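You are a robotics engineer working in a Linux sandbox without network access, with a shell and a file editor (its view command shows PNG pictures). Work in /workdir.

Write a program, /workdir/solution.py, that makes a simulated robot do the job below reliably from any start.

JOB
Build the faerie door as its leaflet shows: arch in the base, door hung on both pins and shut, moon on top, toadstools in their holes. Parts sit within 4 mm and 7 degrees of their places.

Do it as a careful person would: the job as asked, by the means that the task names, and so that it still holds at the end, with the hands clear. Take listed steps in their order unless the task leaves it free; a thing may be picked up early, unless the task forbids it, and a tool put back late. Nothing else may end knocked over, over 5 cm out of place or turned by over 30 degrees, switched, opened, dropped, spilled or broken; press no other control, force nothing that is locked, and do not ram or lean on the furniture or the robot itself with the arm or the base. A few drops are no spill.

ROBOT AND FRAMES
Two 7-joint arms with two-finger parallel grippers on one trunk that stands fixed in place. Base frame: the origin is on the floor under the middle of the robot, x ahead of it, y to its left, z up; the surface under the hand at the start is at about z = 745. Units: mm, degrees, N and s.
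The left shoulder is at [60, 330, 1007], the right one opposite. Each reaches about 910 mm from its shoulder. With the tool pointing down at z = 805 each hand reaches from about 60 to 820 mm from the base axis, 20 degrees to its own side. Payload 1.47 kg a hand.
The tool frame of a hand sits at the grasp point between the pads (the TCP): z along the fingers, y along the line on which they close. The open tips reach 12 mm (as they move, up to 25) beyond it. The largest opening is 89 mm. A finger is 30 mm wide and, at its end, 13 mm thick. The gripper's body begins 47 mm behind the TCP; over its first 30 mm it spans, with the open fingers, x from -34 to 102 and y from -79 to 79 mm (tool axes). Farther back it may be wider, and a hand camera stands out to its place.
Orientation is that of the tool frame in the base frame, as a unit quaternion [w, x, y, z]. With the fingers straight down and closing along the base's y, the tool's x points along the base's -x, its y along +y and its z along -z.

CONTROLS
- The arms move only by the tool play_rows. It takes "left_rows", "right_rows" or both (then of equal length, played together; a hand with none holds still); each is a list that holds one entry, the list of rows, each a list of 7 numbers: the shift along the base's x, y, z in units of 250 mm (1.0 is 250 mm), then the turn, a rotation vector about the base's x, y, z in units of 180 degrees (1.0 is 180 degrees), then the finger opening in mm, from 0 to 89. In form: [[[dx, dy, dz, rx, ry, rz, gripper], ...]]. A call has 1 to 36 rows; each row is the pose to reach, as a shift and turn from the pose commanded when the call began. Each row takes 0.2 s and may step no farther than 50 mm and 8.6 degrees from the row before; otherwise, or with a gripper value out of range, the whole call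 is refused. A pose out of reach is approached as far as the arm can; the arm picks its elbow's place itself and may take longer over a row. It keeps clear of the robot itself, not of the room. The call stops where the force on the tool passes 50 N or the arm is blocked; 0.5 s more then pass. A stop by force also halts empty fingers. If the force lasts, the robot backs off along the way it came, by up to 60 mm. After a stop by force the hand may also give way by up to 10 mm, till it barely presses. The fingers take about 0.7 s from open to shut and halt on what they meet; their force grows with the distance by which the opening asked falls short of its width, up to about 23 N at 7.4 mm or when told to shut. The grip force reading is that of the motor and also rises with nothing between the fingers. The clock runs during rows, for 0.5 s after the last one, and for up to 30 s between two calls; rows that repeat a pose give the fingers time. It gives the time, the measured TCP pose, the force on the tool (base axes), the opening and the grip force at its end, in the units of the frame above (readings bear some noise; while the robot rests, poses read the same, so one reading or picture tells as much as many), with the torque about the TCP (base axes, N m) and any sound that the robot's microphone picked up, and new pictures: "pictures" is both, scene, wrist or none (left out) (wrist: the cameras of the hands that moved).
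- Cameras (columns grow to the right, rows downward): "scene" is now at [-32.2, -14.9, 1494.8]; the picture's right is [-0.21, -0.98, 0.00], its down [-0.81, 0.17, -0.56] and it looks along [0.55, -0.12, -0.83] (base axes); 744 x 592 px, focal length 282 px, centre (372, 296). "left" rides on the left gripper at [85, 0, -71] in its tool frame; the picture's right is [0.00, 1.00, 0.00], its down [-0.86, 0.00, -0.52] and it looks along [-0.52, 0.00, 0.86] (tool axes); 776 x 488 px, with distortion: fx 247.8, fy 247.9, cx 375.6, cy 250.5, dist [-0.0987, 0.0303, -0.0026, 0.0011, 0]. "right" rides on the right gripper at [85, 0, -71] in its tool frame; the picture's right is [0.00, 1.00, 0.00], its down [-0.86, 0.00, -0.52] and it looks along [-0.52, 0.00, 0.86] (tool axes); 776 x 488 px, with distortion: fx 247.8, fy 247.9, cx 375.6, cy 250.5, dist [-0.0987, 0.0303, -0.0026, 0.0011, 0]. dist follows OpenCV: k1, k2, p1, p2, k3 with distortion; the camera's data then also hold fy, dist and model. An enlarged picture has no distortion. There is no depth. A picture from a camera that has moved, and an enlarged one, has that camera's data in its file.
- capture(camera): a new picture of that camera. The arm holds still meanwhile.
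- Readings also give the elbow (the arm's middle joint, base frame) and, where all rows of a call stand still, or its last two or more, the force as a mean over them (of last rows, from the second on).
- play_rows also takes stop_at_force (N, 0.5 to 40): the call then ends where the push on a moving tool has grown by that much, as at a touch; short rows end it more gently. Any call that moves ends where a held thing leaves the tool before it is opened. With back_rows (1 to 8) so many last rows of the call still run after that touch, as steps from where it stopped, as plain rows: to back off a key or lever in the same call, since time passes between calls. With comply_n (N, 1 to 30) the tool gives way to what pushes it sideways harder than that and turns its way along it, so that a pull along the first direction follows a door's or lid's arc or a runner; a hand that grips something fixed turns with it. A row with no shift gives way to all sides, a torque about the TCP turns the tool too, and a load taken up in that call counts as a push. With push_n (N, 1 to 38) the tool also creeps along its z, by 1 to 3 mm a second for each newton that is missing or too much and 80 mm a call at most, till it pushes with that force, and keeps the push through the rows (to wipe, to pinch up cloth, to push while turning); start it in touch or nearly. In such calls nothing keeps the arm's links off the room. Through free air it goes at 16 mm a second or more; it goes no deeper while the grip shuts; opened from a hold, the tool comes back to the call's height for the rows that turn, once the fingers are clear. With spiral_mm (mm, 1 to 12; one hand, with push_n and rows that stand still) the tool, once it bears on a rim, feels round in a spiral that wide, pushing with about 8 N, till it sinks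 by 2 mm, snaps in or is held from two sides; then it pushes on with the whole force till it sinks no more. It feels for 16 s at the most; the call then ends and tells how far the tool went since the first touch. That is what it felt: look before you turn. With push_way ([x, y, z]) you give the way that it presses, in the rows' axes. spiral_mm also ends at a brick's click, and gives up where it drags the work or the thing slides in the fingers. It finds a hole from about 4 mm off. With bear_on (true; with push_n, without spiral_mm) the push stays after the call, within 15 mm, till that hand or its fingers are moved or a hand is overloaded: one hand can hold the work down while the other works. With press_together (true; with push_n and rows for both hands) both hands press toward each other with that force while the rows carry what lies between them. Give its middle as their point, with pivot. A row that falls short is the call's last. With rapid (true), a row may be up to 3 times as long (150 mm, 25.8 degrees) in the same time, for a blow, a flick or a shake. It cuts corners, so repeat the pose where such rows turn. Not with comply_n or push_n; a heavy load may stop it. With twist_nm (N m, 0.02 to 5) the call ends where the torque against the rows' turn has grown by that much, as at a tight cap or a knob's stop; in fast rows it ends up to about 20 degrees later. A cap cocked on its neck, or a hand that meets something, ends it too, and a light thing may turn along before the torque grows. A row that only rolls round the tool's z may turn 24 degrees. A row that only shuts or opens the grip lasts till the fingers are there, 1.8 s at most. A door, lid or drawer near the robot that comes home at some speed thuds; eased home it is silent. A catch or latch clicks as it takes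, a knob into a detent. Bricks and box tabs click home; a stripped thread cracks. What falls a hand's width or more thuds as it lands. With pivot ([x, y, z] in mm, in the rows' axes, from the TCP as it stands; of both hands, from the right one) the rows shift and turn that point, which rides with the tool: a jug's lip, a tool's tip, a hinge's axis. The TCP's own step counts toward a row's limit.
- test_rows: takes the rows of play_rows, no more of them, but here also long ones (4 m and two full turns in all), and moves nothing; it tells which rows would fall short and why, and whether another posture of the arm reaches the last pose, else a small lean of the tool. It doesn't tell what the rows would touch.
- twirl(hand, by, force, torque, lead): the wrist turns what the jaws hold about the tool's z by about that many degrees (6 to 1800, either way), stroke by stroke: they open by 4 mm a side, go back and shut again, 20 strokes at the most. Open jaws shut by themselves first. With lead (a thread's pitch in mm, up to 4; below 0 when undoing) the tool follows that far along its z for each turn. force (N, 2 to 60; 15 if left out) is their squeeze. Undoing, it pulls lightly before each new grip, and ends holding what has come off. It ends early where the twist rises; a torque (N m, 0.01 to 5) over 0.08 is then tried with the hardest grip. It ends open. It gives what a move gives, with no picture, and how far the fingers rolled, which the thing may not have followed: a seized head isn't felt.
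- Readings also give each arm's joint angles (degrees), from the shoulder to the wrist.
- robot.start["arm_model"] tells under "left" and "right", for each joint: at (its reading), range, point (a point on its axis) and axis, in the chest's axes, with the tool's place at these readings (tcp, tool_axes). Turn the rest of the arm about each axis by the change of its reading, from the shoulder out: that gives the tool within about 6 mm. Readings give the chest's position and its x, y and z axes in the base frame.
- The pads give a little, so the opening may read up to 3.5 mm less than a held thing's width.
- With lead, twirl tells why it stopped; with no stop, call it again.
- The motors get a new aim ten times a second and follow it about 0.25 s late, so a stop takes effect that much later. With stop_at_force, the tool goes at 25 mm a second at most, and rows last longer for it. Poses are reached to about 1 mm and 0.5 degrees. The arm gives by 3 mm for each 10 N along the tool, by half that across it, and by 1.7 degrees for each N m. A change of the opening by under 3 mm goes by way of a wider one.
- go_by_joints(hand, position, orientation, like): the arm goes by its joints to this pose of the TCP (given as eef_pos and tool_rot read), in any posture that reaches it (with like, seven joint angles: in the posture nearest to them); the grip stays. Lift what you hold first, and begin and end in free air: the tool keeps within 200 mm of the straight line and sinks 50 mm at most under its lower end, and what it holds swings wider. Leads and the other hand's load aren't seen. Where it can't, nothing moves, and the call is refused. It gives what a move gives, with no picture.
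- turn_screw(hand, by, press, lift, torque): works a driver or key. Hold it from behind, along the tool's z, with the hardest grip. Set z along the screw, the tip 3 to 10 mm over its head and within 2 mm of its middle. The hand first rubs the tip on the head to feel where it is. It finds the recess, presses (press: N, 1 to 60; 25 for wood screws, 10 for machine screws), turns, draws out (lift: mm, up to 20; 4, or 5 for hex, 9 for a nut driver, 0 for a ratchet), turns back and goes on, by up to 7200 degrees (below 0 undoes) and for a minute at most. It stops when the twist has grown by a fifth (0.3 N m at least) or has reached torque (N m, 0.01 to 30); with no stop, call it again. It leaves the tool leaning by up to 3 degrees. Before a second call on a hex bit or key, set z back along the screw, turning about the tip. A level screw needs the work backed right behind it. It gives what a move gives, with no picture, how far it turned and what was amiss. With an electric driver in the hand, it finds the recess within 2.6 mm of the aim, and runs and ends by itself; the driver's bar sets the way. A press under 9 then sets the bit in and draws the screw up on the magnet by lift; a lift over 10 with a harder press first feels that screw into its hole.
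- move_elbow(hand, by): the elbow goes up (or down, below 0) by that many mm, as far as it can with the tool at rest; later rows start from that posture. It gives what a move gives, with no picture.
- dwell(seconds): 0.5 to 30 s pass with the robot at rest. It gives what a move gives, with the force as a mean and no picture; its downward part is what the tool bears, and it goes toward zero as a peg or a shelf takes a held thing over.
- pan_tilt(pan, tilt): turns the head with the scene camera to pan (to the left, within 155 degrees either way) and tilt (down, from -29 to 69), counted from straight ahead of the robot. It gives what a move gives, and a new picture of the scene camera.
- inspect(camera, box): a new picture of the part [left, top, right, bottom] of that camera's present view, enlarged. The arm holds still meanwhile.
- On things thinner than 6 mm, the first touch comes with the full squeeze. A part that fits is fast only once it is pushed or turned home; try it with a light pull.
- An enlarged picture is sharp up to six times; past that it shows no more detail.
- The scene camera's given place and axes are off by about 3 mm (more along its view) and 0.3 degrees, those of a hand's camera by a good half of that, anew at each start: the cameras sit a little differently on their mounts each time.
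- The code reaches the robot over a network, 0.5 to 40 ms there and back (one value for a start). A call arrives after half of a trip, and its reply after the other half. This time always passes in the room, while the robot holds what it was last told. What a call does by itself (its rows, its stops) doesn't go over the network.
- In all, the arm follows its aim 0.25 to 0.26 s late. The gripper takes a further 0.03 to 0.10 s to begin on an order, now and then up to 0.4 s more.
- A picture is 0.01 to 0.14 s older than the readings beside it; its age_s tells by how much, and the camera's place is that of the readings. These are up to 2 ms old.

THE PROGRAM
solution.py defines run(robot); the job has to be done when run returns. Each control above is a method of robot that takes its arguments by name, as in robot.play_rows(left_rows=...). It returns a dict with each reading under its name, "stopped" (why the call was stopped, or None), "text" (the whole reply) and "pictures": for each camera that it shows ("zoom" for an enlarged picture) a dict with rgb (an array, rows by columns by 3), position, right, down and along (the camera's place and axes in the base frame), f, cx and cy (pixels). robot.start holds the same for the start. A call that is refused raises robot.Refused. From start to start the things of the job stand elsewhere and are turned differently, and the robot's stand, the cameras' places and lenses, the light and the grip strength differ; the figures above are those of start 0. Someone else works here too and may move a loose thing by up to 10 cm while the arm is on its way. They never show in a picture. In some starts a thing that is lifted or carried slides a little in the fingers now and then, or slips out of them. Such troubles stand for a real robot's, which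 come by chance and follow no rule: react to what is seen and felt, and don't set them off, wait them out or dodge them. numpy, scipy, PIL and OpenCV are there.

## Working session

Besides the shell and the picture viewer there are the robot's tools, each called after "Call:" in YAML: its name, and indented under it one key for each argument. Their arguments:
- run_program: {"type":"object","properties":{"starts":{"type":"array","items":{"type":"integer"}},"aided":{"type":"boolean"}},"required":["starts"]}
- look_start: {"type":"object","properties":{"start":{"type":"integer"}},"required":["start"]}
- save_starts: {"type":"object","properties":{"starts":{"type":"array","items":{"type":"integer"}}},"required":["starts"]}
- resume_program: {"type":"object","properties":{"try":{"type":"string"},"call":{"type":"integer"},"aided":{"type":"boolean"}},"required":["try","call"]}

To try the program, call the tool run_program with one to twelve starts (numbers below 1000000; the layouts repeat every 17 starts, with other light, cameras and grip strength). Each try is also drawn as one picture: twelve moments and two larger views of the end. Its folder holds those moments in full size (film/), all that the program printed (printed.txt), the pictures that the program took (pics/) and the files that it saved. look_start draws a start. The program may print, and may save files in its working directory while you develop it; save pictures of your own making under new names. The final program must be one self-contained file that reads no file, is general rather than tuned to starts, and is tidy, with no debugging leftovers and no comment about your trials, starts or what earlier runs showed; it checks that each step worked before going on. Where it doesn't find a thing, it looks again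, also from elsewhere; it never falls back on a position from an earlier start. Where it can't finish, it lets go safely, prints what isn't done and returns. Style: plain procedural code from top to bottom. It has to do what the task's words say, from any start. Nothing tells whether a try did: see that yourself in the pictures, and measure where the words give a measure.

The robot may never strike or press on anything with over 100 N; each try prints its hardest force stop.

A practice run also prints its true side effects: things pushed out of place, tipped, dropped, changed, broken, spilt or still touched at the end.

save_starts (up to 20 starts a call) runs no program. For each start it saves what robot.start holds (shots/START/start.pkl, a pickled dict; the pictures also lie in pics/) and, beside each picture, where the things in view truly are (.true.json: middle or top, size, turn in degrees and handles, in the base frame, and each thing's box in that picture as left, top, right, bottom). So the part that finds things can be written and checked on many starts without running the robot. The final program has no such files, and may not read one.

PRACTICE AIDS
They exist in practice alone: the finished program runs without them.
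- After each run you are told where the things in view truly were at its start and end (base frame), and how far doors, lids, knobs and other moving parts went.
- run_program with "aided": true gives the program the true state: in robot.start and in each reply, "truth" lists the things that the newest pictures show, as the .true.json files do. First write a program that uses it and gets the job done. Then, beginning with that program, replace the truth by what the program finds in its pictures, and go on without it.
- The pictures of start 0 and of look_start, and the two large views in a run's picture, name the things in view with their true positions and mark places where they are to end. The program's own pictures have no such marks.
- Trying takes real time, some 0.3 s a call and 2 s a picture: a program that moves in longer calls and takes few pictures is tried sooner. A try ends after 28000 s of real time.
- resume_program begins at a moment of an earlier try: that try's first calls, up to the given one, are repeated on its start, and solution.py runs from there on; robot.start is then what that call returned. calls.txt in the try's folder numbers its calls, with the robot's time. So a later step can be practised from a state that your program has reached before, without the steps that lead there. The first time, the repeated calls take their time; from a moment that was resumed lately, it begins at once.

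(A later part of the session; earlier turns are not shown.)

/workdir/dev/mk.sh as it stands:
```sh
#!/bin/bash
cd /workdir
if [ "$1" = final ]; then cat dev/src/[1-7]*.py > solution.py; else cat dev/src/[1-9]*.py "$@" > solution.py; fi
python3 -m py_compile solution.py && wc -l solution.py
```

```bash
cd /workdir && cat dev/src/60_planning.py; cat dev/src/90_dev.py
```

```text
# ---------------------------------------------------------------- choosing grasps and places

# Ways to hold each part: the middle between the pads, the closing axis, the width, how far the tips best reach
# past the middle, how far the hand may lean about that axis from over the part's top, and a cost.
GRIPS = dict(arch=[((0, 0, 139), Y, 16, 24, 40, 0), ((45, 0, 65), X, 22, 9, 180, 10),
                   ((-45, 0, 62), X, 22, 9, 180, 15)],
             door=[((0, 0, 98), Y, 6, 18, 40, 0), ((0, 0, 47), X, 74, 6, 180, 10)],
             moon=[((0, 0, 7), Y, 14, 4, 120, 0), ((0, 0, 22), Y, 11, 10, 180, 6), ((0, 0, 30), X, 40, 18, 180, 6)],
             red=[((0, 0, 62.7), X, 48, 16, 180, 0), ((0, 0, 34), X, 14, 8, 180, 15)],
             purple=[((0, 0, 48), X, 36, 16, 180, 0), ((0, 0, 22), X, 10.4, 7, 180, 15)])
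# The turns from upright at which each part lies still, or sinks onto its side when let go.
LYING = dict(arch=[-90 * X, 86 * X], door=[-90 * X, 90 * X], moon=[-92 * X, 92 * X, 66 * Y, -66 * Y],
             red=[74 * X, 90 * X], purple=[74 * X, 90 * X])


@lru_cache(maxsize=None)
def grasps(name):
    """All tool poses in a part's frame that put enough of the pads on it."""
    found, skin = [], SHAPES[name]['skin']
    for grip, (middle, axis, width, best_depth, most_lean, cost) in enumerate(GRIPS[name]):
        side, tip = (skin[:, :3] - middle) @ axis, fingertip(width)
        touch = (abs(abs(side) - width / 2) < 0.8) & (np.sign(side) * (skin[:, 3:6] @ axis) > 0.8)
        leans, depths, variants = range(-most_lean, most_lean + 1, 10), range(best_depth, -7, -2), []
        for lean, depth, aside in product(leans, depths, (0, -5, 5, -9, 9, -13, 13)):
            R = turn(axis, lean) @ np.array([np.cross(axis, -Z), axis, -Z]).T
            T = pose(middle + R @ (aside, 0, depth - tip), R)
            x, _, z = apply(inverse(T), skin[touch, :3]).T
            covered = ((abs(x) < 15) & (z < tip - 0.7) & (z > tip - 37)).sum()
            variants.append((T, covered, lean, 0.3 * (best_depth - depth + abs(aside))))
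        most = max(covered for _, covered, _, _ in variants)
        for (T, covered, lean, penalty), spin in product(variants, (0, 180)):
            T = T @ pose(R=turn(Z, spin))
            hinges_unseen = name in ('arch', 'door') and T[0, 0] > 0.5
            if covered > (0.08 if name == 'door' and grip else 0.25) * most:
                found.append(dict(T=T, width=width, kind=(grip, lean, spin),
                                  cost=cost + penalty + 30 * (1 - covered / most) + 12 * hinges_unseen))
    return sorted(found, key=lambda grasp: grasp['cost'])


def hung(degrees):
    """The door on its pins and opened so far, in the arch's frame."""
    return pose(HINGE_ON_ARCH, turn(Z, -degrees)) @ pose(-HINGE_ON_DOOR)


def berth(host, seat, depth, aside=(0, 0, 0), cost=0):
    """A part's seat in a host's frame. It is lowered by depth, after coming in from aside."""
    return dict(host=host, seat=seat, depth=depth, aside=np.array(aside, float), cost=cost)


def homes(name):
    """Where the leaflet has each part."""
    if name == 'arch':
        return [berth('base', pose((0, 32, 13.7)), 14.3)]
    if name == 'door':
        return [berth('arch', hung(a), 15.5, (0, -20, 0), 0.1 * abs(a - 70)) for a in range(50, 111, 10)]
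    if name == 'moon':
        return [berth('arch', pose((0, 0, 153), turn(Z, spin)), 8.5) for spin in (0, 180)]
    hole = (68, -26, 13) if name == 'red' else (-73.9, -28, 13)
    return [berth('base', pose(hole, turn(Z, spin)), 15) for spin in range(0, 360, 20)]


def surroundings(name):
    """Points on all the things but this one."""
    return np.vstack([apply(WORLD[n], SHAPES[n]['points']) for n in things_beside(name)])


def openness(name, spots):
    """How far each of some level spots is from the other things that rise over it; tall things count as nearer."""
    taken = surroundings(name) - spots[0, 2] * Z
    taken = taken[taken[:, 2] > 3]
    return (np.linalg.norm(spots[:, None, :2] - taken[:, :2], axis=2) - 0.3 * taken[:, 2]).min(axis=1)


def on_board(name, lean):
    """The roomiest spots on the board for a part that leans so, best with its top towards the robot."""
    R, spots = turn(lean), np.array(list(product(range(-170, 171, 34), range(-100, 101, 25), (9,))))
    middle, lowest = R @ SHAPES[name]['middle'], (SHAPES[name]['corners'] @ R.T)[:, 2].min()
    clear = openness(name, apply(WORLD['board'], spots))
    return [berth('board', pose(spots[i], turn(Z, spin)) @ pose((-middle[0], -middle[1], -lowest), R), 0,
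                  cost=0.15 * (clear.max() - clear[i]) + 6 * (1 + (turn(Z, spin) @ R)[1, 2]))
            for i in np.argsort(-clear)[:10] for spin in range(0, 360, 30)]


def stands(name):
    """Where a part can stand upright, to be taken anew."""
    if name == 'moon':
        return on_board(name, 0 * X)
    spot = dict(arch=(-130, 70, 9), door=(-130, -40, 9), red=(100, -95.2, 9), purple=(170, -95.2, 9))[name]
    spins = range(0, 360, 20 if 'round' in SHAPES[name] else 180)
    return [berth('board', pose(spot, turn(Z, spin)), 12) for spin in spins]


def beds(name, T):
    """Where a part can lie: a list of places for each way of lying, the least turn from T first."""
    leans = sorted(LYING[name], key=lambda lean: angle(turn(lean)[2], T[2, :3]))
    return [on_board(name, lean) for lean in leans]


def raised(goal, height, aside=0):
    """A part's pose at a height over the mouth of its seat."""
    return WORLD[goal['host']] @ shifted(goal['seat'], Z * (goal['depth'] + height) + aside * goal['aside'])


def freed(name, T):
    """Where a part is lifted to first: up, and the door also out from over the pins."""
    near_pins = (name == 'door' and 'arch' in WORLD
                 and np.linalg.norm(apply(T, HINGE_ON_DOOR) - apply(WORLD['arch'], HINGE_ON_ARCH)) < 25)
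    return shifted(T, 25 * Z - (20 * WORLD['arch'][:3, 1] if near_pins else 0))


def clear_of(name, grasp):
    """The tool's pose in the part's frame when drawn back till the fingers are clear of it."""
    x, _, z = apply(inverse(grasp), SHAPES[name]['points']).T
    return grasp @ pose((0, 0, z[abs(x) < 25].min() - 45))


def opened(width):
    return min(89, width + 14)


def can_pass(hand, poses, opening, **options):
    """Whether the arm can pass through all the poses with room to spare."""
    q = None
    for T in poses:
        q = posture(hand, T, q)
        if q is None or room(hand, T, q, opening, **options) < 0:
            return False
    return True


def fits_hand(name, grasp):
    """Whether nothing but the pads would touch the part."""
    points, width = apply(inverse(grasp['T']), SHAPES[name]['points']), grasp['width']
    return all(least_gap(hand_shape(round(opening)), pose((0, 0, -back)), points) > least
               for opening, back, least in ((width + 2, 0, 0.5), (opened(width), 0, 2), (opened(width), 20, 2)))


def can_take(hand, name, T, grasp, ignore=(), extra=0):
    at, clear, options = T @ grasp['T'], T @ clear_of(name, grasp['T']), dict(ignore=(name, *ignore), extra=extra)
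    return (can_pass(hand, [at, between(at, clear, 0.4), clear], opened(grasp['width']), **options)
            and can_pass(hand, [at, shifted(at, 25 * Z), freed(name, T) @ grasp['T']], grasp['width'], **options))


def can_put(hand, name, grasp, goal, ignore=(), extra=0):
    seat, options = raised(goal, -goal['depth']), dict(load=(name, inverse(grasp['T'])), extra=extra)
    coming = [raised(goal, height, aside) @ grasp['T'] for height, aside in ((5, 0), (11, 0), (11, 1), (22, 1))]
    return (can_take(hand, name, seat, grasp, ignore, extra)
            and can_pass(hand, [seat @ grasp['T']], grasp['width'], ignore=(name, goal['host'], *ignore), **options)
            and can_pass(hand, coming, grasp['width'], ignore=(name, *ignore), **options))


def lean_cost(tools):
    lean = np.degrees(np.arccos(np.clip(-tools[..., 2, 2], -1, 1)))
    return np.where(lean < 82, 0.3 * lean + 0.006 * lean ** 2, np.inf)


def stretch(hand, tools):
    """A cost for wrists far from the shoulder, or very near it."""
    wrists = tools[..., :2, 3] - 250 * tools[..., :2, 2]
    distance = np.linalg.norm(wrists - shoulder(hand)[:2], axis=-1)
    return np.where(distance > 790, np.inf, 0.04 * abs(distance - np.clip(distance, 340, 540)))


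def lowest_tip(T, width):
    tips = [(x, y * (width / 2 + 6), fingertip(width) - z)
            for x, z in ((-16, 2.5), (-13.5, 0), (13.5, 0), (16, 2.5)) for y in (-1, 1)]
    return apply(T, tips)[:, 2].min()


def same_poses(name):
    """The poses in which a part would look just as it does."""
    T = WORLD[name]
    if 'round' not in SHAPES[name]:
        return [T]
    level = unit(np.cross(Z, T[:3, 2]))
    T = pose(T[:3, 3], np.array([level, np.cross(T[:3, 2], level), T[:3, 2]]).T) if angle(T[:3, 2], Z) > 1 else T
    return [T @ pose(R=turn(Z, spin)) for spin in range(0, 180, 15)]


def candidate_moves(name, goals, tried):
    """The (hand, part's pose, grasp) choices that keep the tips off the ground, and each one's cost for each goal."""
    floor, seats = corners(name)[:, 2].min(), np.array([raised(goal, -goal['depth']) for goal in goals])
    mouth = seats[0, 2, 3] + goals[0]['depth'] if seats[0, 2, 2] > 0.9 else WORLD['board'][2, 3] + 9
    choices, costs = [], []
    for T in same_poses(name):
        kinds = []
        for grasp in grasps(name):
            at, there, width = T @ grasp['T'], seats @ grasp['T'], grasp['width']
            if (at[2, 2] > -0.3 or there[0, 2, 2] > -0.1 or kinds.count(grasp['kind']) > 1
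                    or lowest_tip(at, width) < floor + 0.8 or lowest_tip(there[0], width) < mouth + 1.5):
                continue
            kinds.append(grasp['kind'])
            turning = np.degrees(np.arccos(np.clip((there[:, :3, :3] * at[:3, :3]).sum(axis=(1, 2)) / 2 - 0.5, -1, 1)))
            cost = grasp['cost'] + lean_cost(at) + lean_cost(there) + 0.02 * turning + [goal['cost'] for goal in goals]
            for hand in HANDS:
                choices.append((hand, T, grasp))
                costs.append(cost + stretch(hand, at) + stretch(hand, there) + 2 * parked(hand)
                             + (0, 8, np.inf)[tried.count((name, hand, grasp['kind']))])
    return choices, np.reshape(costs, (-1, len(goals)))


def can_carry(hand, name, T, grasp, goal):
    """Whether there is a clear path for a part from T to over a goal."""
    start, end = freed(name, T) @ grasp['T'], raised(goal, 22, 1) @ grasp['T']
    q0, q1, lying = posture(hand, start), posture(hand, end), WORLD.pop(name)
    load = name, inverse(grasp['T'])
    path = q0 is not None and q1 is not None and route(hand, start, q0, end, q1, grasp['width'], load)
    WORLD[name] = lying
    return bool(path)


def plan_move(name, goals, tried, most=500, **options):
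    """The easiest hand and grasp that take a part from where it is to one of the goals, or None."""
    choices, costs = candidate_moves(name, goals, tried)
    takes, puts, routes = {}, {}, 0
    for row, column in zip(*np.unravel_index(np.argsort(costs, axis=None), costs.shape)):
        (hand, T, grasp), goal = choices[row], goals[column]
        ending = hand, id(grasp), column
        if costs[row, column] > most or len(takes) + len(puts) > 2000 or routes > 12:
            break
        if row not in takes and puts.get(ending, True):
            takes[row] = fits_hand(name, grasp) and can_take(hand, name, T, grasp, **options)
        if takes.get(row) and ending not in puts:
            puts[ending] = can_put(hand, name, grasp, goal, **options)
        if takes.get(row) and puts[ending]:
            routes += 1
            if can_carry(hand, name, T, grasp, goal):
                WORLD[name] = T
                takes[row] = way_to(hand, T @ clear_of(name, grasp['T']), opened(grasp['width']))
                if takes[row]:
                    return hand, grasp, goal
    return None


def first_plan(name, ways, tried):
    """The plan for the first of the (goals, options) ways that has one, or None."""
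    return next(filter(None, (plan_move(name, goals, tried, **options) for goals, options in ways)), None)


def ways_home(name):
    return [(homes(name), options) for options in (dict(extra=6, most=30), dict(extra=2, most=45), {})]


def ways_to_stand(name):
    return [] if standing(name) else [(stands(name), options) for options in (dict(extra=6, most=70), {})]


def ways_to_lie(name):
    return [(goals, options) for options in (dict(extra=3), {}, dict(ignore=('clutter',)))
            for goals in beds(name, WORLD[name])]


def slides(name, foot):
    """The level shifts that take a loose part freely to a more open place, and not towards the table's edge.

    Gives each with what it gains.
    """
    points, board, found = apply(WORLD[name], SHAPES[name]['points']) + 4 * Z, WORLD['board'][:3, 3], []

    def gap(shift):
        return min(least_gap(SHAPES[n], WORLD[n], points + shift, 1) for n in things_beside(name))

    least = gap(0) - 3
    for bearing in range(0, 360, 15):
        shifts = np.outer(range(0, 81, 10), turn(Z, bearing) @ X)
        worth = openness(name, foot + shifts) - 0.2 * np.linalg.norm(foot + shifts - board, axis=1)
        free = np.cumprod([gap(s) > least and s[0] > min(-1, board[0] - 110 - foot[0]) for s in shifts])
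        best = np.argmax(np.where(free, worth, -np.inf)[2:]) + 2
        if free[best] and worth[best] > worth[0]:
            found.append((shifts[best], worth[best] - worth[0]))
    return found


def shoves(name):
    """Ways to slide a loose part with the closed fingers: the hand, the tool's pose behind the part, and the shift."""
    points, others, fingers, options = apply(WORLD[name], SHAPES[name]['points']), surroundings(name), hand_shape(0), []
    foot = np.r_[apply(WORLD[name], SHAPES[name]['middle'])[:2], points[:, 2].min()]
    leans = [0 * X] + [lean * turn(Z, bearing) @ X for lean in (20, 40, 55) for bearing in range(0, 360, 45)]
    for (shift, gain), lean, spin in product(slides(name, foot), leans, range(0, 360, 90)):
        heading = turn(Z, np.degrees(np.arctan2(shift[1], shift[0])))
        T = pose(foot, turn(lean) @ heading @ turn(Z, spin) @ DOWN) @ pose((0, 0, -fingertip(0)))
        cost, rise = lean_cost(T) + 6 * (spin % 180 == 0) - gain, foot[2] - lowest_tip(T, 0)
        options += [(cost + abs(aside) + 0.4 * height, shifted(T, heading @ (0, aside, rise + height)), shift)
                    for aside, height in product((0, -12, 12), (2.5, 12, 22, 31))]
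    for _, behind, shift in sorted(options, key=lambda option: option[0]):
        gap = least_gap(fingers, behind, points, 5)
        if gap > -1.5:
            continue
        while gap < 4.5:
            behind = shifted(behind, -max(5 - gap, 2) * unit(shift))
            gap = least_gap(fingers, behind, points, 5)
        if least_gap(fingers, behind, others, 1) < 1:
            continue
        sweep = line(behind, shifted(behind, shift + 5 * unit(shift)), 12)
        coming, going = ([T @ pose((0, 0, -back)) for back in (0, 30, 60)] for T in (behind, sweep[-1]))
        for hand in sorted(HANDS, key=lambda hand: stretch(hand, behind)):
            if can_pass(hand, coming, 0) and can_pass(hand, sweep + going, 0, ignore=(name,)):
                yield hand, behind, shift


def standing(name):
    """Whether a part is in its rack; the moon has none, and stands on the board."""
    if name != 'moon':
        return any(sits(name, WORLD[name], goal) for goal in stands(name))
    T = inverse(WORLD['board']) @ WORLD[name]
    return T[2, 2] > 0.99 and abs(T[2, 3] - 9) < 3


def neighbours(name):
    """The parts still to come that lie loose near a part or near its place, nearest first."""
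    spots = np.array([apply(WORLD[name], SHAPES[name]['middle']), raised(homes(name)[0], 0)[:3, 3]])
    later = [n for n in PARTS[PARTS.index(name) + 1:] if n in WORLD and not at_home(n)]
    distance = {n: np.linalg.norm((spots - apply(WORLD[n], SHAPES[n]['middle']))[:, :2], axis=1).min() for n in later}
    return sorted((n for n in later if distance[n] < 150), key=distance.get)


def sits(name, T, goal):
    """Whether a part at T is in a goal's seat; beside it, the part would stand higher."""
    seat = raised(goal, -goal['depth'])
    x, y, z = (inverse(seat) @ T)[:3, 3]
    turned = angle(T[:3, 2], seat[:3, 2]) if 'round' in SHAPES[name] else apart(T, seat)[1]
    return np.hypot(x, y) < 5 and -4 < z < 2.8 and turned < 6.5


def on_pins(T):
    """Whether the door at T would be down on both pins."""
    rings = np.outer((22, 72), Z)
    misses = apply(T, HINGE_ON_DOOR + rings) - apply(WORLD['arch'], HINGE_ON_ARCH + rings)
    return np.linalg.norm(misses, axis=1).max() < 3.8


def door_angle():
    """How far the door stands open."""
    door = inverse(WORLD['arch']) @ WORLD['door']
    return -np.degrees(np.arctan2(door[1, 0], door[0, 0]))


def at_home(name):
    if name not in WORLD or homes(name)[0]['host'] not in WORLD:
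        return False
    return on_pins(WORLD[name]) if name == 'door' else any(sits(name, WORLD[name], goal) for goal in homes(name))


# ======== development logging
import time as _time, pickle as _pickle, os as _os, json as _json, traceback as _tb
_LOG = open('log.txt', 'w', buffering=1)
_os.makedirs('shots', exist_ok=True)
_MOST = [620, 3600]
_D = dict(calls=0, depth=0, n=0, t0=_time.time())
np.set_printoptions(suppress=True, precision=1, linewidth=200)
def _d(x):
    if isinstance(x, np.ndarray) and x.shape == (4, 4):
        return f"<{x[0,3]:.1f},{x[1,3]:.1f},{x[2,3]:.1f} yaw{np.degrees(np.arctan2(x[1,0],x[0,0])):.1f} z({x[0,2]:.3f},{x[1,2]:.3f},{x[2,2]:.2f})>"
    if isinstance(x, dict):
        if 'rgb' in x: return f"#{x.get('n')}"
        if 'kind' in x: return f"grasp{x['kind']}c{x['cost']:.0f}{_d(x['T'])}"
        if 'host' in x: return f"goal({x['host']}{_d(x['seat'])})"
        return '{' + ','.join(f'{k}={_d(v)}' for k, v in list(x.items())[:3]) + '}' if 'planes' not in x else 'shape'
    if isinstance(x, (list, tuple)): return '[' + ','.join(_d(v) for v in x[:6]) + (f'..{len(x)}' if len(x) > 6 else '') + ']'
    if isinstance(x, np.ndarray): return str(x) if x.size < 8 else f'arr{x.shape}'
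    if isinstance(x, float): return f'{x:.2f}'
    return str(x)
def _log(*a): print(f"{_D['calls']:3d} {_time.time()-_D['t0']:4.0f}s " + ' ' * _D['depth'], *a, file=_LOG)
def _wrap(name, enter=True, nargs=3):
    f = globals()[name]
    def g(*a, **k):
        if enter: _log(name, *[_d(x) for x in a[:nargs]], k or '')
        _D['depth'] += 1; t = _time.time()
        try: r = f(*a, **k)
        except Setback as e:
            _log('!!', name, e); raise
        finally: _D['depth'] -= 1
        if not enter: _log(name, *[_d(x) for x in a[:nargs]], '->', _d(r), f'({_time.time()-t:.1f}s)')
        elif r is not None: _log(name, '->', _d(r))
        return r
    globals()[name] = g
for _n in 'take put lower let_go put_down straighten shut_door shove locate survey calibration_views fit_part unfinished recover line_up'.split(): _wrap(_n, nargs=3)
for _n in 'search search_flat plan_move door_angle next_move'.split(): _wrap(_n, False, 1)
_route = route
def route(*a, **k):
    t = _time.time(); r = _route(*a, **k)
    if r is None or _time.time() - t > 1.5: _log('route', _d(a[1]), _d(a[3]), r and len(r), f'{_time.time()-t:.1f}s')
    return r
_OFF = dict(base=(0,0,14),arch=(0,-6.3,81),door=(-8,-5,56.5),moon=(0,0,18),red=(0,0,38),purple=(0,0,29),board=(0,0,10.5),leaflet=(0,0,132.5),tray=(0,0,27.5))
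_NAMES = {'mossy base':'base','stone arch':'arch','teal faerie door':'door','gold moon topper':'moon','red toadstool':'red','purple toadstool':'purple','faerie door project board':'board','door leaflet':'leaflet','laundry tray':'tray'}
def _truth(name, T):
    for t in _D.get('truth') or ():
        if _NAMES.get(t['name']) == name and T is not None and 'tilt' in t:
            return f"ERR{apply(T,_OFF[name])-t['centre']} tilt{angle(T[:3,2],Z):.1f}/{t['tilt']} yaw{(np.degrees(np.arctan2(T[1,0],T[0,0]))-t['yaw']+180)%360-180:.1f}"
    return ''
_measure = measure
def measure(name, T, shots, *a, **k):
    r = _measure(name, T, shots, *a, **k)
    import sys
    who = sys._getframe(1).f_code.co_name
    if who == '<listcomp>': who = sys._getframe(2).f_code.co_name
    if who == 'measure_part': who = sys._getframe(2 + (sys._getframe(1).f_code.co_name == '<listcomp>')).f_code.co_name
    if who not in ('search', 'measure_hold', 'search_flat'):
        _log('measure', name, _d(shots), _d(r[0]), f'sure {r[1]:.2f} moved {np.array(apart(T, r[0]))}', _truth(name, r[0]))
        _pickle.dump((name, r[0], [s['n'] for s in shots], dict(WORLD)), open('fits.pkl', 'ab'))
    _D.setdefault('sures', []).append(round(r[1], 2))
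    return r
_hold = measure_hold
def measure_hold(hand, host):
    name, G = HELD[hand]; _D['sures'] = []; _D['al'] = []
    change = _hold(hand, host); r = HELD[hand][1]
    _log('hold', name, f"#{_D['n']-2}", _D['al'], 'shift', r[:3,3]-G[:3,3], 'turn', turn_vector(r[:3,:3]@G[:3,:3].T), _D['sures'], _truth(name, tool(hand) @ r))
    _pickle.dump((name, tool(hand) @ r, [_D['n']-2, _D['n']-1, _D['n']], dict(WORLD)), open('fits.pkl', 'ab'))
    return change
_align = align
def align(shot, name, reaches, doubt):
    c, m = _align(shot, name, reaches, doubt)
    _D.setdefault('al', []).append(round(m, 2)); _pickle.dump(c, open(f"shots/{shot['n']}.align", 'wb'))
    if doubt > 1: _log('align', name, c[:3,3], turn_vector(c[:3,:3]).round(2).tolist(), round(m, 2))
    return c, m
_photograph = photograph
def photograph(camera, *a, **k):
    s = _photograph(camera, *a, **k); _D['n'] += 1; s['n'] = _D['n']
    _pickle.dump(dict(jpg=cv2.imencode('.png', _D['raw'])[1], white=WHITE[camera], camera=s['camera'], f=s['f'], centre=s['centre'], cam=camera, mount=MOUNT[camera],
                      hands=[(round(STATE[h + '_grip_width']), tool(h)) for h in HANDS], world=dict(WORLD), links=[T for _, T in s['hands'][2:]], held=dict(HELD), truth=_D.get('truth')), open(f"shots/{s['n']}.pkl", 'wb'))
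    return s
_command = command
def command(control, **k):
    _D['calls'] += 1
    if _D['calls'] > _MOST[0] or _time.time() - _D['t0'] > _MOST[1]: raise RuntimeError('dev guard')
    r = _command(control, **k)
    if control == 'inspect':
        _D['raw'] = r['pictures']['zoom']['rgb']; _D['truth'] = (r.get('truth') or []) + ([] if _D.get('tc') != STATE.get('clock_moved') else _D.get('truth') or []); _D['tc'] = STATE.get('clock_moved')
    else: STATE['clock_moved'] = _D['calls']
    if 'heard' in r.get('text', ''): _log('HEARD', r['text'][r['text'].index('heard'):][:60].split('\n')[0])
    return r
_play = play
def play(hand, poses, opening=None, **k):
    r = _play(hand, poses, opening, **k)
    q = joints(hand); e = tool(hand)[:3,3] - poses[-1][:3,3]
    _log('play', hand[0], len(poses), _d(poses[-1]), 'e', e, f'{apart(tool(hand), poses[-1])[1]:.1f}', 'F', np.array(STATE[hand + '_wrist_force']), 'w', STATE[hand + '_grip_width'], 'q', q.round().astype(int), k.get('stop_at_force', ''), (r or '')[-60:].replace('; the commanded pose is now the measured one', ''), 'SPIRAL' if 'spiral_mm' in k else '')
    return r
_run = run
def run(robot):
    try: _run(robot)
    except Exception:
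        _tb.print_exc(file=_LOG); print(_tb.format_exc()[-900:])
    for n in PARTS:
        try: _log('END', n, _d(inverse(WORLD[homes(n)[0]['host']]) @ WORLD[n]))
        except KeyError: pass
    print('calls', _D['calls'], 'pics', _D['n'], 'clock', STATE.get('clock'), 'real', round(_time.time() - _D['t0']))
```

```bash
cd /workdir && dev/mk.sh && df -h /workdir | tail -1 && du -sh runs && cat dev/judge.py
```

```text
2104 solution.py
/dev/vda        252G   17G   65G  21% /
15G	runs
"""each input line: start, base x y yaw, arch x y z yaw, door x y z yaw, moon x y z yaw, red x y z, purple x y z"""
import sys,numpy as np
P=dict(arch=(0,25.7,848),door=(-7.9,14.65,842),moon=(0,32,938),red=(68,-26,805),purple=(-73.9,-28,796))
for l in sys.stdin:
    v=[float(w) for w in l.split()]
    if not v: continue
    s,bx,by,a=v[:4];v=v[4:];c,si=np.cos(np.radians(a)),np.sin(np.radians(a));out=[];ok=True
    for n,(x,y,z) in P.items():
        p,v=v[:3],v[3:];d=np.linalg.norm(np.array(p)-(bx+c*x-si*y,by+si*x+c*y,z));t=0
        if n in('arch','door','moon'):
            m=180 if n=='moon' else 360;t=(v[0]-a+m/2)%m-m/2;v=v[1:]
        out.append(f'{n} {d:.1f}mm {t:+.0f}d');ok&=d<4 and abs(t)<7
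    print(int(s),'OK ' if ok else 'BAD',' | '.join(out))
```

Call:
run_program:
  starts: [131,132,133,134,135,136,137,138,139,140,141,142]

```text
start 131: the program ran to its end; ended at 529 s after 237 calls; force stops 0; side effects: none; picture: runs/041_start131/film.png
truly, at the start (base frame, mm): mossy base middle [506.0, -314.0, 768.0], turned -147.0 degrees; stone arch middle [594.0, 11.0, 835.0], turned -97.0 degrees; teal faerie door middle [487.0, 33.0, 810.0], turned -97.0 degrees; gold moon topper middle [496.0, -68.0, 772.0], turned -113.0 degrees; red toadstool middle [346.0, -216.0, 783.0], turned 123.0 degrees; purple toadstool middle [377.0, -92.0, 783.0], turned 131.0 degrees; faerie door project board middle [514.0, -110.0, 755.0], turned -97.0 degrees; purple t-shirt middle [531.0, -588.0, 783.0]; laundry tray middle [527.0, -580.0, 772.0], turned -90.0 degrees; folded green t-shirt middle [507.0, 355.0, 776.0], turned -89.0 degrees
truly, at the end (base frame, mm): mossy base middle [506.0, -314.0, 768.0], turned -147.0 degrees; stone arch middle [520.0, -335.0, 848.0], turned -147.0 degrees; teal faerie door middle [520.0, -322.0, 842.0], turned -146.0 degrees; gold moon topper middle [523.0, -340.0, 938.0], turned -146.0 degrees; red toadstool middle [434.0, -329.0, 805.0], turned 110.0 degrees; purple toadstool middle [552.0, -249.0, 796.0], turned 130.0 degrees; folded green t-shirt middle [507.0, 355.0, 776.0], turned -89.0 degrees; folded green t-shirt middle [517.0, 359.0, 755.0], turned -91.0 degrees; sign letter a middle [387.0, 547.0, 751.0], turned -70.0 degrees
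The faerie door is built.
calls 237 pics 103 clock 528.5 real 532

start 132: the program ran to its end; ended at 553 s after 256 calls; force stops 0; side effects: none; picture: runs/041_start132/film.png
truly, at the start (base frame, mm): mossy base middle [481.0, -158.0, 768.0], turned 161.0 degrees; stone arch middle [513.0, 103.0, 835.0], turned -94.0 degrees; teal faerie door middle [405.0, 119.0, 810.0], turned -94.0 degrees; gold moon topper middle [620.0, 96.0, 763.0], turned -90.0 degrees; red toadstool middle [305.0, -9.0, 792.0], turned -121.0 degrees; purple toadstool middle [365.0, -344.0, 774.0], turned -115.0 degrees; faerie door project board middle [440.0, -22.0, 755.0], turned -94.0 degrees; folded green t-shirt middle [457.0, 405.0, 776.0], turned -89.0 degrees; door leaflet middle [770.0, 159.0, 878.0], turned -97.0 degrees; folded green t-shirt middle [467.0, 410.0, 755.0], turned -91.0 degrees; purple t-shirt middle [481.0, -538.0, 783.0]
truly, at the end (base frame, mm): mossy base middle [481.0, -158.0, 768.0], turned 161.0 degrees; stone arch middle [473.0, -181.0, 848.0], turned 161.0 degrees; teal faerie door middle [484.0, -173.0, 842.0], turned 160.0 degrees; gold moon topper middle [470.0, -188.0, 938.0], turned -19.0 degrees; red toadstool middle [425.0, -111.0, 805.0], turned -123.0 degrees; purple toadstool middle [560.0, -155.0, 796.0], turned -119.0 degrees; folded green t-shirt middle [457.0, 405.0, 776.0], turned -89.0 degrees; folded green t-shirt middle [467.0, 410.0, 755.0], turned -91.0 degrees
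The faerie door is built.
calls 256 pics 100 clock 553.0 real 540

start 133: the program ran to its end; ended at 617 s after 275 calls; force stops 0; side effects: none; picture: runs/041_start133/film.png
truly, at the start (base frame, mm): mossy base middle [544.0, -176.0, 768.0], turned -7.0 degrees; stone arch middle [480.0, 90.0, 835.0], turned -90.0 degrees; teal faerie door middle [372.0, 98.0, 810.0], turned -90.0 degrees; gold moon topper middle [251.0, -76.0, 763.0], turned 58.0 degrees; red toadstool middle [503.0, -50.0, 792.0], turned -34.0 degrees; purple toadstool middle [390.0, 16.0, 783.0], turned 121.0 degrees; faerie door project board middle [417.0, -40.0, 755.0], turned -90.0 degrees; purple t-shirt middle [431.0, -538.0, 783.0]; laundry tray middle [427.0, -530.0, 772.0], turned -90.0 degrees; door leaflet middle [732.0, 179.0, 878.0], turned -86.0 degrees
truly, at the end (base frame, mm): mossy base middle [544.0, -176.0, 768.0], turned -7.0 degrees; stone arch middle [548.0, -151.0, 848.0], turned -7.0 degrees; teal faerie door middle [539.0, -161.0, 842.0], turned -7.0 degrees; gold moon topper middle [549.0, -144.0, 938.0], turned -6.0 degrees; red toadstool middle [609.0, -210.0, 805.0], turned -26.0 degrees; purple toadstool middle [468.0, -196.0, 796.0], turned 124.0 degrees; folded green t-shirt middle [407.0, 405.0, 776.0], turned -89.0 degrees; folded green t-shirt middle [417.0, 410.0, 755.0], turned -91.0 degrees; purple t-shirt middle [431.0, -538.0, 783.0]
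moon: there is no clear path for the moon
the moon left the fingers
The faerie door is built.
calls 275 pics 118 clock 617.4 real 621

start 134: the program ran to its end; ended at 548 s after 268 calls; force stops 0; side effects: none; picture: runs/041_start134/film.png
truly, at the start (base frame, mm): mossy base middle [489.0, -66.0, 768.0], turned -154.0 degrees; stone arch middle [488.0, 109.0, 835.0], turned -91.0 degrees; teal faerie door middle [380.0, 118.0, 810.0], turned -91.0 degrees; gold moon topper middle [262.0, 50.0, 763.0], turned 141.0 degrees; red toadstool middle [604.0, 147.0, 762.0], turned 98.0 degrees; purple toadstool middle [234.0, -173.0, 774.0], turned -16.0 degrees; faerie door project board middle [422.0, -20.0, 755.0], turned -91.0 degrees; folded green t-shirt middle [407.0, 455.0, 776.0], turned -89.0 degrees; folded green t-shirt middle [417.0, 459.0, 755.0], turned -91.0 degrees; door leaflet middle [738.0, 209.0, 878.0], turned -89.0 degrees
truly, at the end (base frame, mm): mossy base middle [489.0, -66.0, 768.0], turned -154.0 degrees; stone arch middle [500.0, -89.0, 848.0], turned -154.0 degrees; teal faerie door middle [502.0, -76.0, 842.0], turned -153.0 degrees; gold moon topper middle [502.0, -95.0, 938.0], turned -152.0 degrees; red toadstool middle [417.0, -72.0, 805.0], turned 110.0 degrees; purple toadstool middle [543.0, -8.0, 796.0], turned -32.0 degrees; folded green t-shirt middle [407.0, 455.0, 776.0], turned -89.0 degrees; folded green t-shirt middle [417.0, 459.0, 755.0], turned -91.0 degrees; purple t-shirt middle [431.0, -488.0, 783.0]; laundry tray middle [427.0, -480.0, 772.0], turned -90.0 degrees
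red: the red has slid too far in the fingers
there is no clear path for the red
The faerie door is built.
calls 268 pics 112 clock 547.7 real 564

start 135: the program ran to its end; ended at 534 s after 242 calls; force stops 0; side effects: none; picture: runs/041_start135/film.png
truly, at the start (base frame, mm): mossy base middle [511.0, -66.0, 768.0], turned -172.0 degrees; stone arch middle [478.0, 102.0, 835.0], turned -90.0 degrees; teal faerie door middle [370.0, 111.0, 810.0], turned -90.0 degrees; gold moon topper middle [345.0, -332.0, 763.0], turned -19.0 degrees; red toadstool middle [302.0, -32.0, 792.0], turned 170.0 degrees; purple toadstool middle [236.0, -282.0, 774.0], turned 96.0 degrees; folded green t-shirt middle [407.0, 405.0, 776.0], turned -89.0 degrees; faerie door project board middle [414.0, -27.0, 755.0], turned -90.0 degrees; folded green t-shirt middle [417.0, 410.0, 755.0], turned -91.0 degrees; purple t-shirt middle [431.0, -538.0, 783.0]; laundry tray middle [427.0, -530.0, 772.0], turned -90.0 degrees; door leaflet middle [745.0, 173.0, 878.0], turned -90.0 degrees
truly, at the end (base frame, mm): mossy base middle [511.0, -66.0, 768.0], turned -172.0 degrees; stone arch middle [514.0, -90.0, 848.0], turned -172.0 degrees; teal faerie door middle [520.0, -79.0, 842.0], turned -172.0 degrees; gold moon topper middle [515.0, -97.0, 938.0], turned 8.0 degrees; red toadstool middle [439.0, -49.0, 805.0], turned 167.0 degrees; purple toadstool middle [580.0, -27.0, 796.0], turned 93.0 degrees; folded green t-shirt middle [407.0, 405.0, 776.0], turned -89.0 degrees; folded green t-shirt middle [417.0, 410.0, 755.0], turned -91.0 degrees; purple t-shirt middle [431.0, -538.0, 783.0]
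The faerie door is built.
calls 242 pics 99 clock 533.4 real 547

start 136: the program ran to its end; ended at 637 s after 274 calls; force stops 0; side effects: none; picture: runs/041_start136/film.png
truly, at the start (base frame, mm): mossy base middle [449.0, -344.0, 768.0], turned -12.0 degrees; stone arch middle [502.0, -11.0, 835.0], turned -98.0 degrees; teal faerie door middle [396.0, 12.0, 810.0], turned -98.0 degrees; gold moon topper middle [492.0, -106.0, 772.0], turned -176.0 degrees; red toadstool middle [359.0, -208.0, 792.0], turned 141.0 degrees; purple toadstool middle [344.0, -21.0, 783.0], turned -62.0 degrees; faerie door project board middle [421.0, -131.0, 755.0], turned -98.0 degrees; purple t-shirt middle [431.0, -588.0, 783.0]; laundry tray middle [427.0, -580.0, 772.0], turned -90.0 degrees; door leaflet middle [715.0, 87.0, 878.0], turned -90.0 degrees
truly, at the end (base frame, mm): mossy base middle [449.0, -344.0, 768.0], turned -12.0 degrees; stone arch middle [454.0, -320.0, 848.0], turned -12.0 degrees; teal faerie door middle [444.0, -329.0, 842.0], turned -11.0 degrees; gold moon topper middle [455.0, -313.0, 938.0], turned 169.0 degrees; red toadstool middle [510.0, -384.0, 805.0], turned 16.0 degrees; purple toadstool middle [370.0, -358.0, 796.0], turned -67.0 degrees; folded green t-shirt middle [407.0, 355.0, 776.0], turned -89.0 degrees; folded green t-shirt middle [417.0, 360.0, 755.0], turned -91.0 degrees; half moon middle [372.0, 553.0, 751.0], turned -65.0 degrees
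red: the red is not where it was
The faerie door is built.
calls 274 pics 117 clock 636.9 real 629

start 137: the program ran to its end; ended at 529 s after 237 calls; force stops 0; side effects: none; picture: runs/041_start137/film.png
truly, at the start (base frame, mm): mossy base middle [437.0, -92.0, 768.0], turned -81.0 degrees; stone arch middle [490.0, 109.0, 835.0], turned -90.0 degrees; teal faerie door middle [382.0, 118.0, 810.0], turned -90.0 degrees; gold moon topper middle [247.0, -91.0, 763.0], turned 95.0 degrees; red toadstool middle [327.0, 129.0, 792.0], turned -171.0 degrees; purple toadstool middle [435.0, -266.0, 774.0], turned -134.0 degrees; faerie door project board middle [426.0, -20.0, 755.0], turned -90.0 degrees; door leaflet middle [727.0, 261.0, 878.0], turned -84.0 degrees; folded green t-shirt middle [407.0, 455.0, 776.0], turned -89.0 degrees; purple t-shirt middle [431.0, -488.0, 783.0]; folded green t-shirt middle [417.0, 460.0, 755.0], turned -91.0 degrees; laundry tray middle [427.0, -480.0, 772.0], turned -90.0 degrees
truly, at the end (base frame, mm): mossy base middle [437.0, -92.0, 768.0], turned -81.0 degrees; stone arch middle [462.0, -88.0, 848.0], turned -81.0 degrees; teal faerie door middle [450.0, -82.0, 842.0], turned -80.0 degrees; gold moon topper middle [467.0, -87.0, 938.0], turned 99.0 degrees; red toadstool middle [421.0, -164.0, 805.0], turned -170.0 degrees; purple toadstool middle [397.0, -24.0, 796.0], turned -135.0 degrees; folded green t-shirt middle [407.0, 455.0, 776.0], turned -89.0 degrees; folded green t-shirt middle [417.0, 460.0, 755.0], turned -91.0 degrees; purple t-shirt middle [431.0, -488.0, 783.0]; laundry tray middle [427.0, -480.0, 772.0], turned -90.0 degrees
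The faerie door is built.
calls 237 pics 98 clock 529.1 real 521

start 138: the program ran to its end; ended at 509 s after 228 calls; force stops 0; side effects: none; picture: runs/041_start138/film.png
truly, at the start (base frame, mm): mossy base middle [494.0, -282.0, 768.0], turned -96.0 degrees; stone arch middle [539.0, -56.0, 835.0], turned -96.0 degrees; teal faerie door middle [432.0, -36.0, 810.0], turned -96.0 degrees; gold moon topper middle [594.0, -32.0, 772.0], turned 75.0 degrees; red toadstool middle [315.0, -289.0, 792.0], turned 171.0 degrees; purple toadstool middle [614.0, -151.0, 774.0], turned -153.0 degrees; faerie door project board middle [461.0, -178.0, 755.0], turned -96.0 degrees; purple t-shirt middle [481.0, -638.0, 783.0]; door leaflet middle [786.0, 27.0, 878.0], turned -93.0 degrees; laundry tray middle [477.0, -630.0, 772.0], turned -90.0 degrees; folded green t-shirt middle [457.0, 305.0, 776.0], turned -89.0 degrees; folded green t-shirt middle [467.0, 310.0, 755.0], turned -91.0 degrees
truly, at the end (base frame, mm): mossy base middle [494.0, -282.0, 768.0], turned -96.0 degrees; stone arch middle [519.0, -285.0, 848.0], turned -96.0 degrees; teal faerie door middle [509.0, -276.0, 842.0], turned -96.0 degrees; gold moon topper middle [525.0, -286.0, 938.0], turned 82.0 degrees; red toadstool middle [460.0, -347.0, 805.0], turned 92.0 degrees; purple toadstool middle [474.0, -205.0, 796.0], turned -154.0 degrees; folded green t-shirt middle [457.0, 305.0, 776.0], turned -89.0 degrees; folded green t-shirt middle [467.0, 310.0, 755.0], turned -91.0 degrees; half moon middle [422.0, 503.0, 751.0], turned -65.0 degrees; sign letter a middle [337.0, 497.0, 751.0], turned -70.0 degrees
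The faerie door is built.
calls 228 pics 96 clock 508.4 real 517

start 139: the program ran to its end; ended at 549 s after 247 calls; force stops 0; side effects: none; picture: runs/041_start139/film.png
truly, at the start (base frame, mm): mossy base middle [504.0, -144.0, 768.0], turned 127.0 degrees; stone arch middle [486.0, 98.0, 835.0], turned -90.0 degrees; teal faerie door middle [378.0, 105.0, 810.0], turned -90.0 degrees; gold moon topper middle [235.0, -71.0, 763.0], turned 49.0 degrees; red toadstool middle [326.0, -48.0, 792.0], turned 18.0 degrees; purple toadstool middle [311.0, 36.0, 783.0], turned 171.0 degrees; faerie door project board middle [424.0, -32.0, 755.0], turned -90.0 degrees; purple t-shirt middle [431.0, -538.0, 783.0]; laundry tray middle [427.0, -530.0, 772.0], turned -90.0 degrees; door leaflet middle [737.0, 160.0, 878.0], turned -90.0 degrees; folded green t-shirt middle [407.0, 405.0, 776.0], turned -89.0 degrees
truly, at the end (base frame, mm): mossy base middle [504.0, -144.0, 768.0], turned 127.0 degrees; stone arch middle [484.0, -159.0, 848.0], turned 127.0 degrees; teal faerie door middle [497.0, -159.0, 842.0], turned 127.0 degrees; gold moon topper middle [478.0, -163.0, 938.0], turned 127.0 degrees; red toadstool middle [485.0, -73.0, 805.0], turned 21.0 degrees; purple toadstool middle [571.0, -186.0, 796.0], turned 168.0 degrees; folded green t-shirt middle [407.0, 405.0, 776.0], turned -89.0 degrees; folded green t-shirt middle [417.0, 410.0, 755.0], turned -91.0 degrees; purple t-shirt middle [431.0, -538.0, 783.0]
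The faerie door is built.
calls 247 pics 100 clock 548.5 real 575

start 140: the program ran to its end; ended at 526 s after 245 calls; force stops 0; side effects: none; picture: runs/041_start140/film.png
truly, at the start (base frame, mm): mossy base middle [560.0, -49.0, 768.0], turned -9.0 degrees; stone arch middle [531.0, 184.0, 835.0], turned -90.0 degrees; teal faerie door middle [423.0, 192.0, 810.0], turned -90.0 degrees; gold moon topper middle [463.0, 115.0, 772.0], turned -39.0 degrees; red toadstool middle [462.0, -211.0, 783.0], turned -55.0 degrees; purple toadstool middle [292.0, -29.0, 774.0], turned -140.0 degrees; purple t-shirt middle [481.0, -438.0, 783.0]; laundry tray middle [477.0, -430.0, 772.0], turned -90.0 degrees; faerie door project board middle [468.0, 54.0, 755.0], turned -90.0 degrees
truly, at the end (base frame, mm): mossy base middle [560.0, -49.0, 768.0], turned -9.0 degrees; stone arch middle [564.0, -25.0, 848.0], turned -8.0 degrees; teal faerie door middle [555.0, -34.0, 842.0], turned -8.0 degrees; gold moon topper middle [565.0, -19.0, 938.0], turned -9.0 degrees; red toadstool middle [624.0, -86.0, 805.0], turned -53.0 degrees; purple toadstool middle [483.0, -67.0, 796.0], turned -133.0 degrees; folded green t-shirt middle [457.0, 505.0, 776.0], turned -89.0 degrees; purple t-shirt middle [481.0, -438.0, 783.0]; folded green t-shirt middle [467.0, 510.0, 755.0], turned -91.0 degrees; laundry tray middle [477.0, -430.0, 772.0], turned -90.0 degrees
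The faerie door is built.
calls 245 pics 98 clock 526.2 real 531

start 141: the program ran to its end; ended at 548 s after 250 calls; force stops 0; side effects: none; picture: runs/041_start141/film.png
truly, at the start (base frame, mm): mossy base middle [509.0, -199.0, 768.0], turned -44.0 degrees; stone arch middle [489.0, 83.0, 835.0], turned -90.0 degrees; teal faerie door middle [380.0, 91.0, 810.0], turned -90.0 degrees; gold moon topper middle [338.0, -303.0, 752.0], turned -138.0 degrees; red toadstool middle [261.0, 58.0, 783.0], turned -77.0 degrees; purple toadstool middle [442.0, -33.0, 783.0], turned -170.0 degrees; faerie door project board middle [424.0, -47.0, 755.0], turned -90.0 degrees; door leaflet middle [693.0, 227.0, 878.0], turned -88.0 degrees; purple t-shirt middle [431.0, -538.0, 783.0]; laundry tray middle [427.0, -530.0, 772.0], turned -90.0 degrees; folded green t-shirt middle [407.0, 405.0, 776.0], turned -89.0 degrees
truly, at the end (base frame, mm): mossy base middle [509.0, -199.0, 768.0], turned -44.0 degrees; stone arch middle [527.0, -182.0, 848.0], turned -44.0 degrees; teal faerie door middle [514.0, -184.0, 842.0], turned -44.0 degrees; gold moon topper middle [531.0, -177.0, 938.0], turned -45.0 degrees; red toadstool middle [539.0, -267.0, 805.0], turned -79.0 degrees; purple toadstool middle [436.0, -168.0, 796.0], turned -172.0 degrees; folded green t-shirt middle [407.0, 405.0, 776.0], turned -89.0 degrees; folded green t-shirt middle [417.0, 410.0, 755.0], turned -91.0 degrees; purple t-shirt middle [431.0, -538.0, 783.0]
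The faerie door is built.
calls 250 pics 107 clock 548.1 real 537

start 142: the program ran to its end; ended at 700 s after 338 calls; force stops 0; side effects: none; picture: runs/041_start142/film.png
truly, at the start (base frame, mm): mossy base middle [626.0, -206.0, 768.0], turned -68.0 degrees; stone arch middle [580.0, 40.0, 835.0], turned -90.0 degrees; teal faerie door middle [472.0, 48.0, 810.0], turned -90.0 degrees; gold moon topper middle [341.0, -272.0, 760.0], turned -156.0 degrees; red toadstool middle [379.0, -313.0, 766.0], turned -175.0 degrees; purple toadstool middle [338.0, -204.0, 774.0], turned 13.0 degrees; faerie door project board middle [517.0, -90.0, 755.0], turned -90.0 degrees
truly, at the end (base frame, mm): mossy base middle [626.0, -206.0, 768.0], turned -68.0 degrees; stone arch middle [649.0, -196.0, 848.0], turned -68.0 degrees; teal faerie door middle [636.0, -193.0, 842.0], turned -68.0 degrees; gold moon topper middle [655.0, -194.0, 938.0], turned -68.0 degrees; red toadstool middle [627.0, -280.0, 805.0], turned 168.0 degrees; purple toadstool middle [572.0, -148.0, 796.0], turned 56.0 degrees; folded green t-shirt middle [507.0, 356.0, 776.0], turned -89.0 degrees; folded green t-shirt middle [517.0, 360.0, 755.0], turned -91.0 degrees; sign letter a middle [387.0, 547.0, 751.0], turned -70.0 degrees
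The faerie door is built.
calls 338 pics 136 clock 699.7 real 730
```

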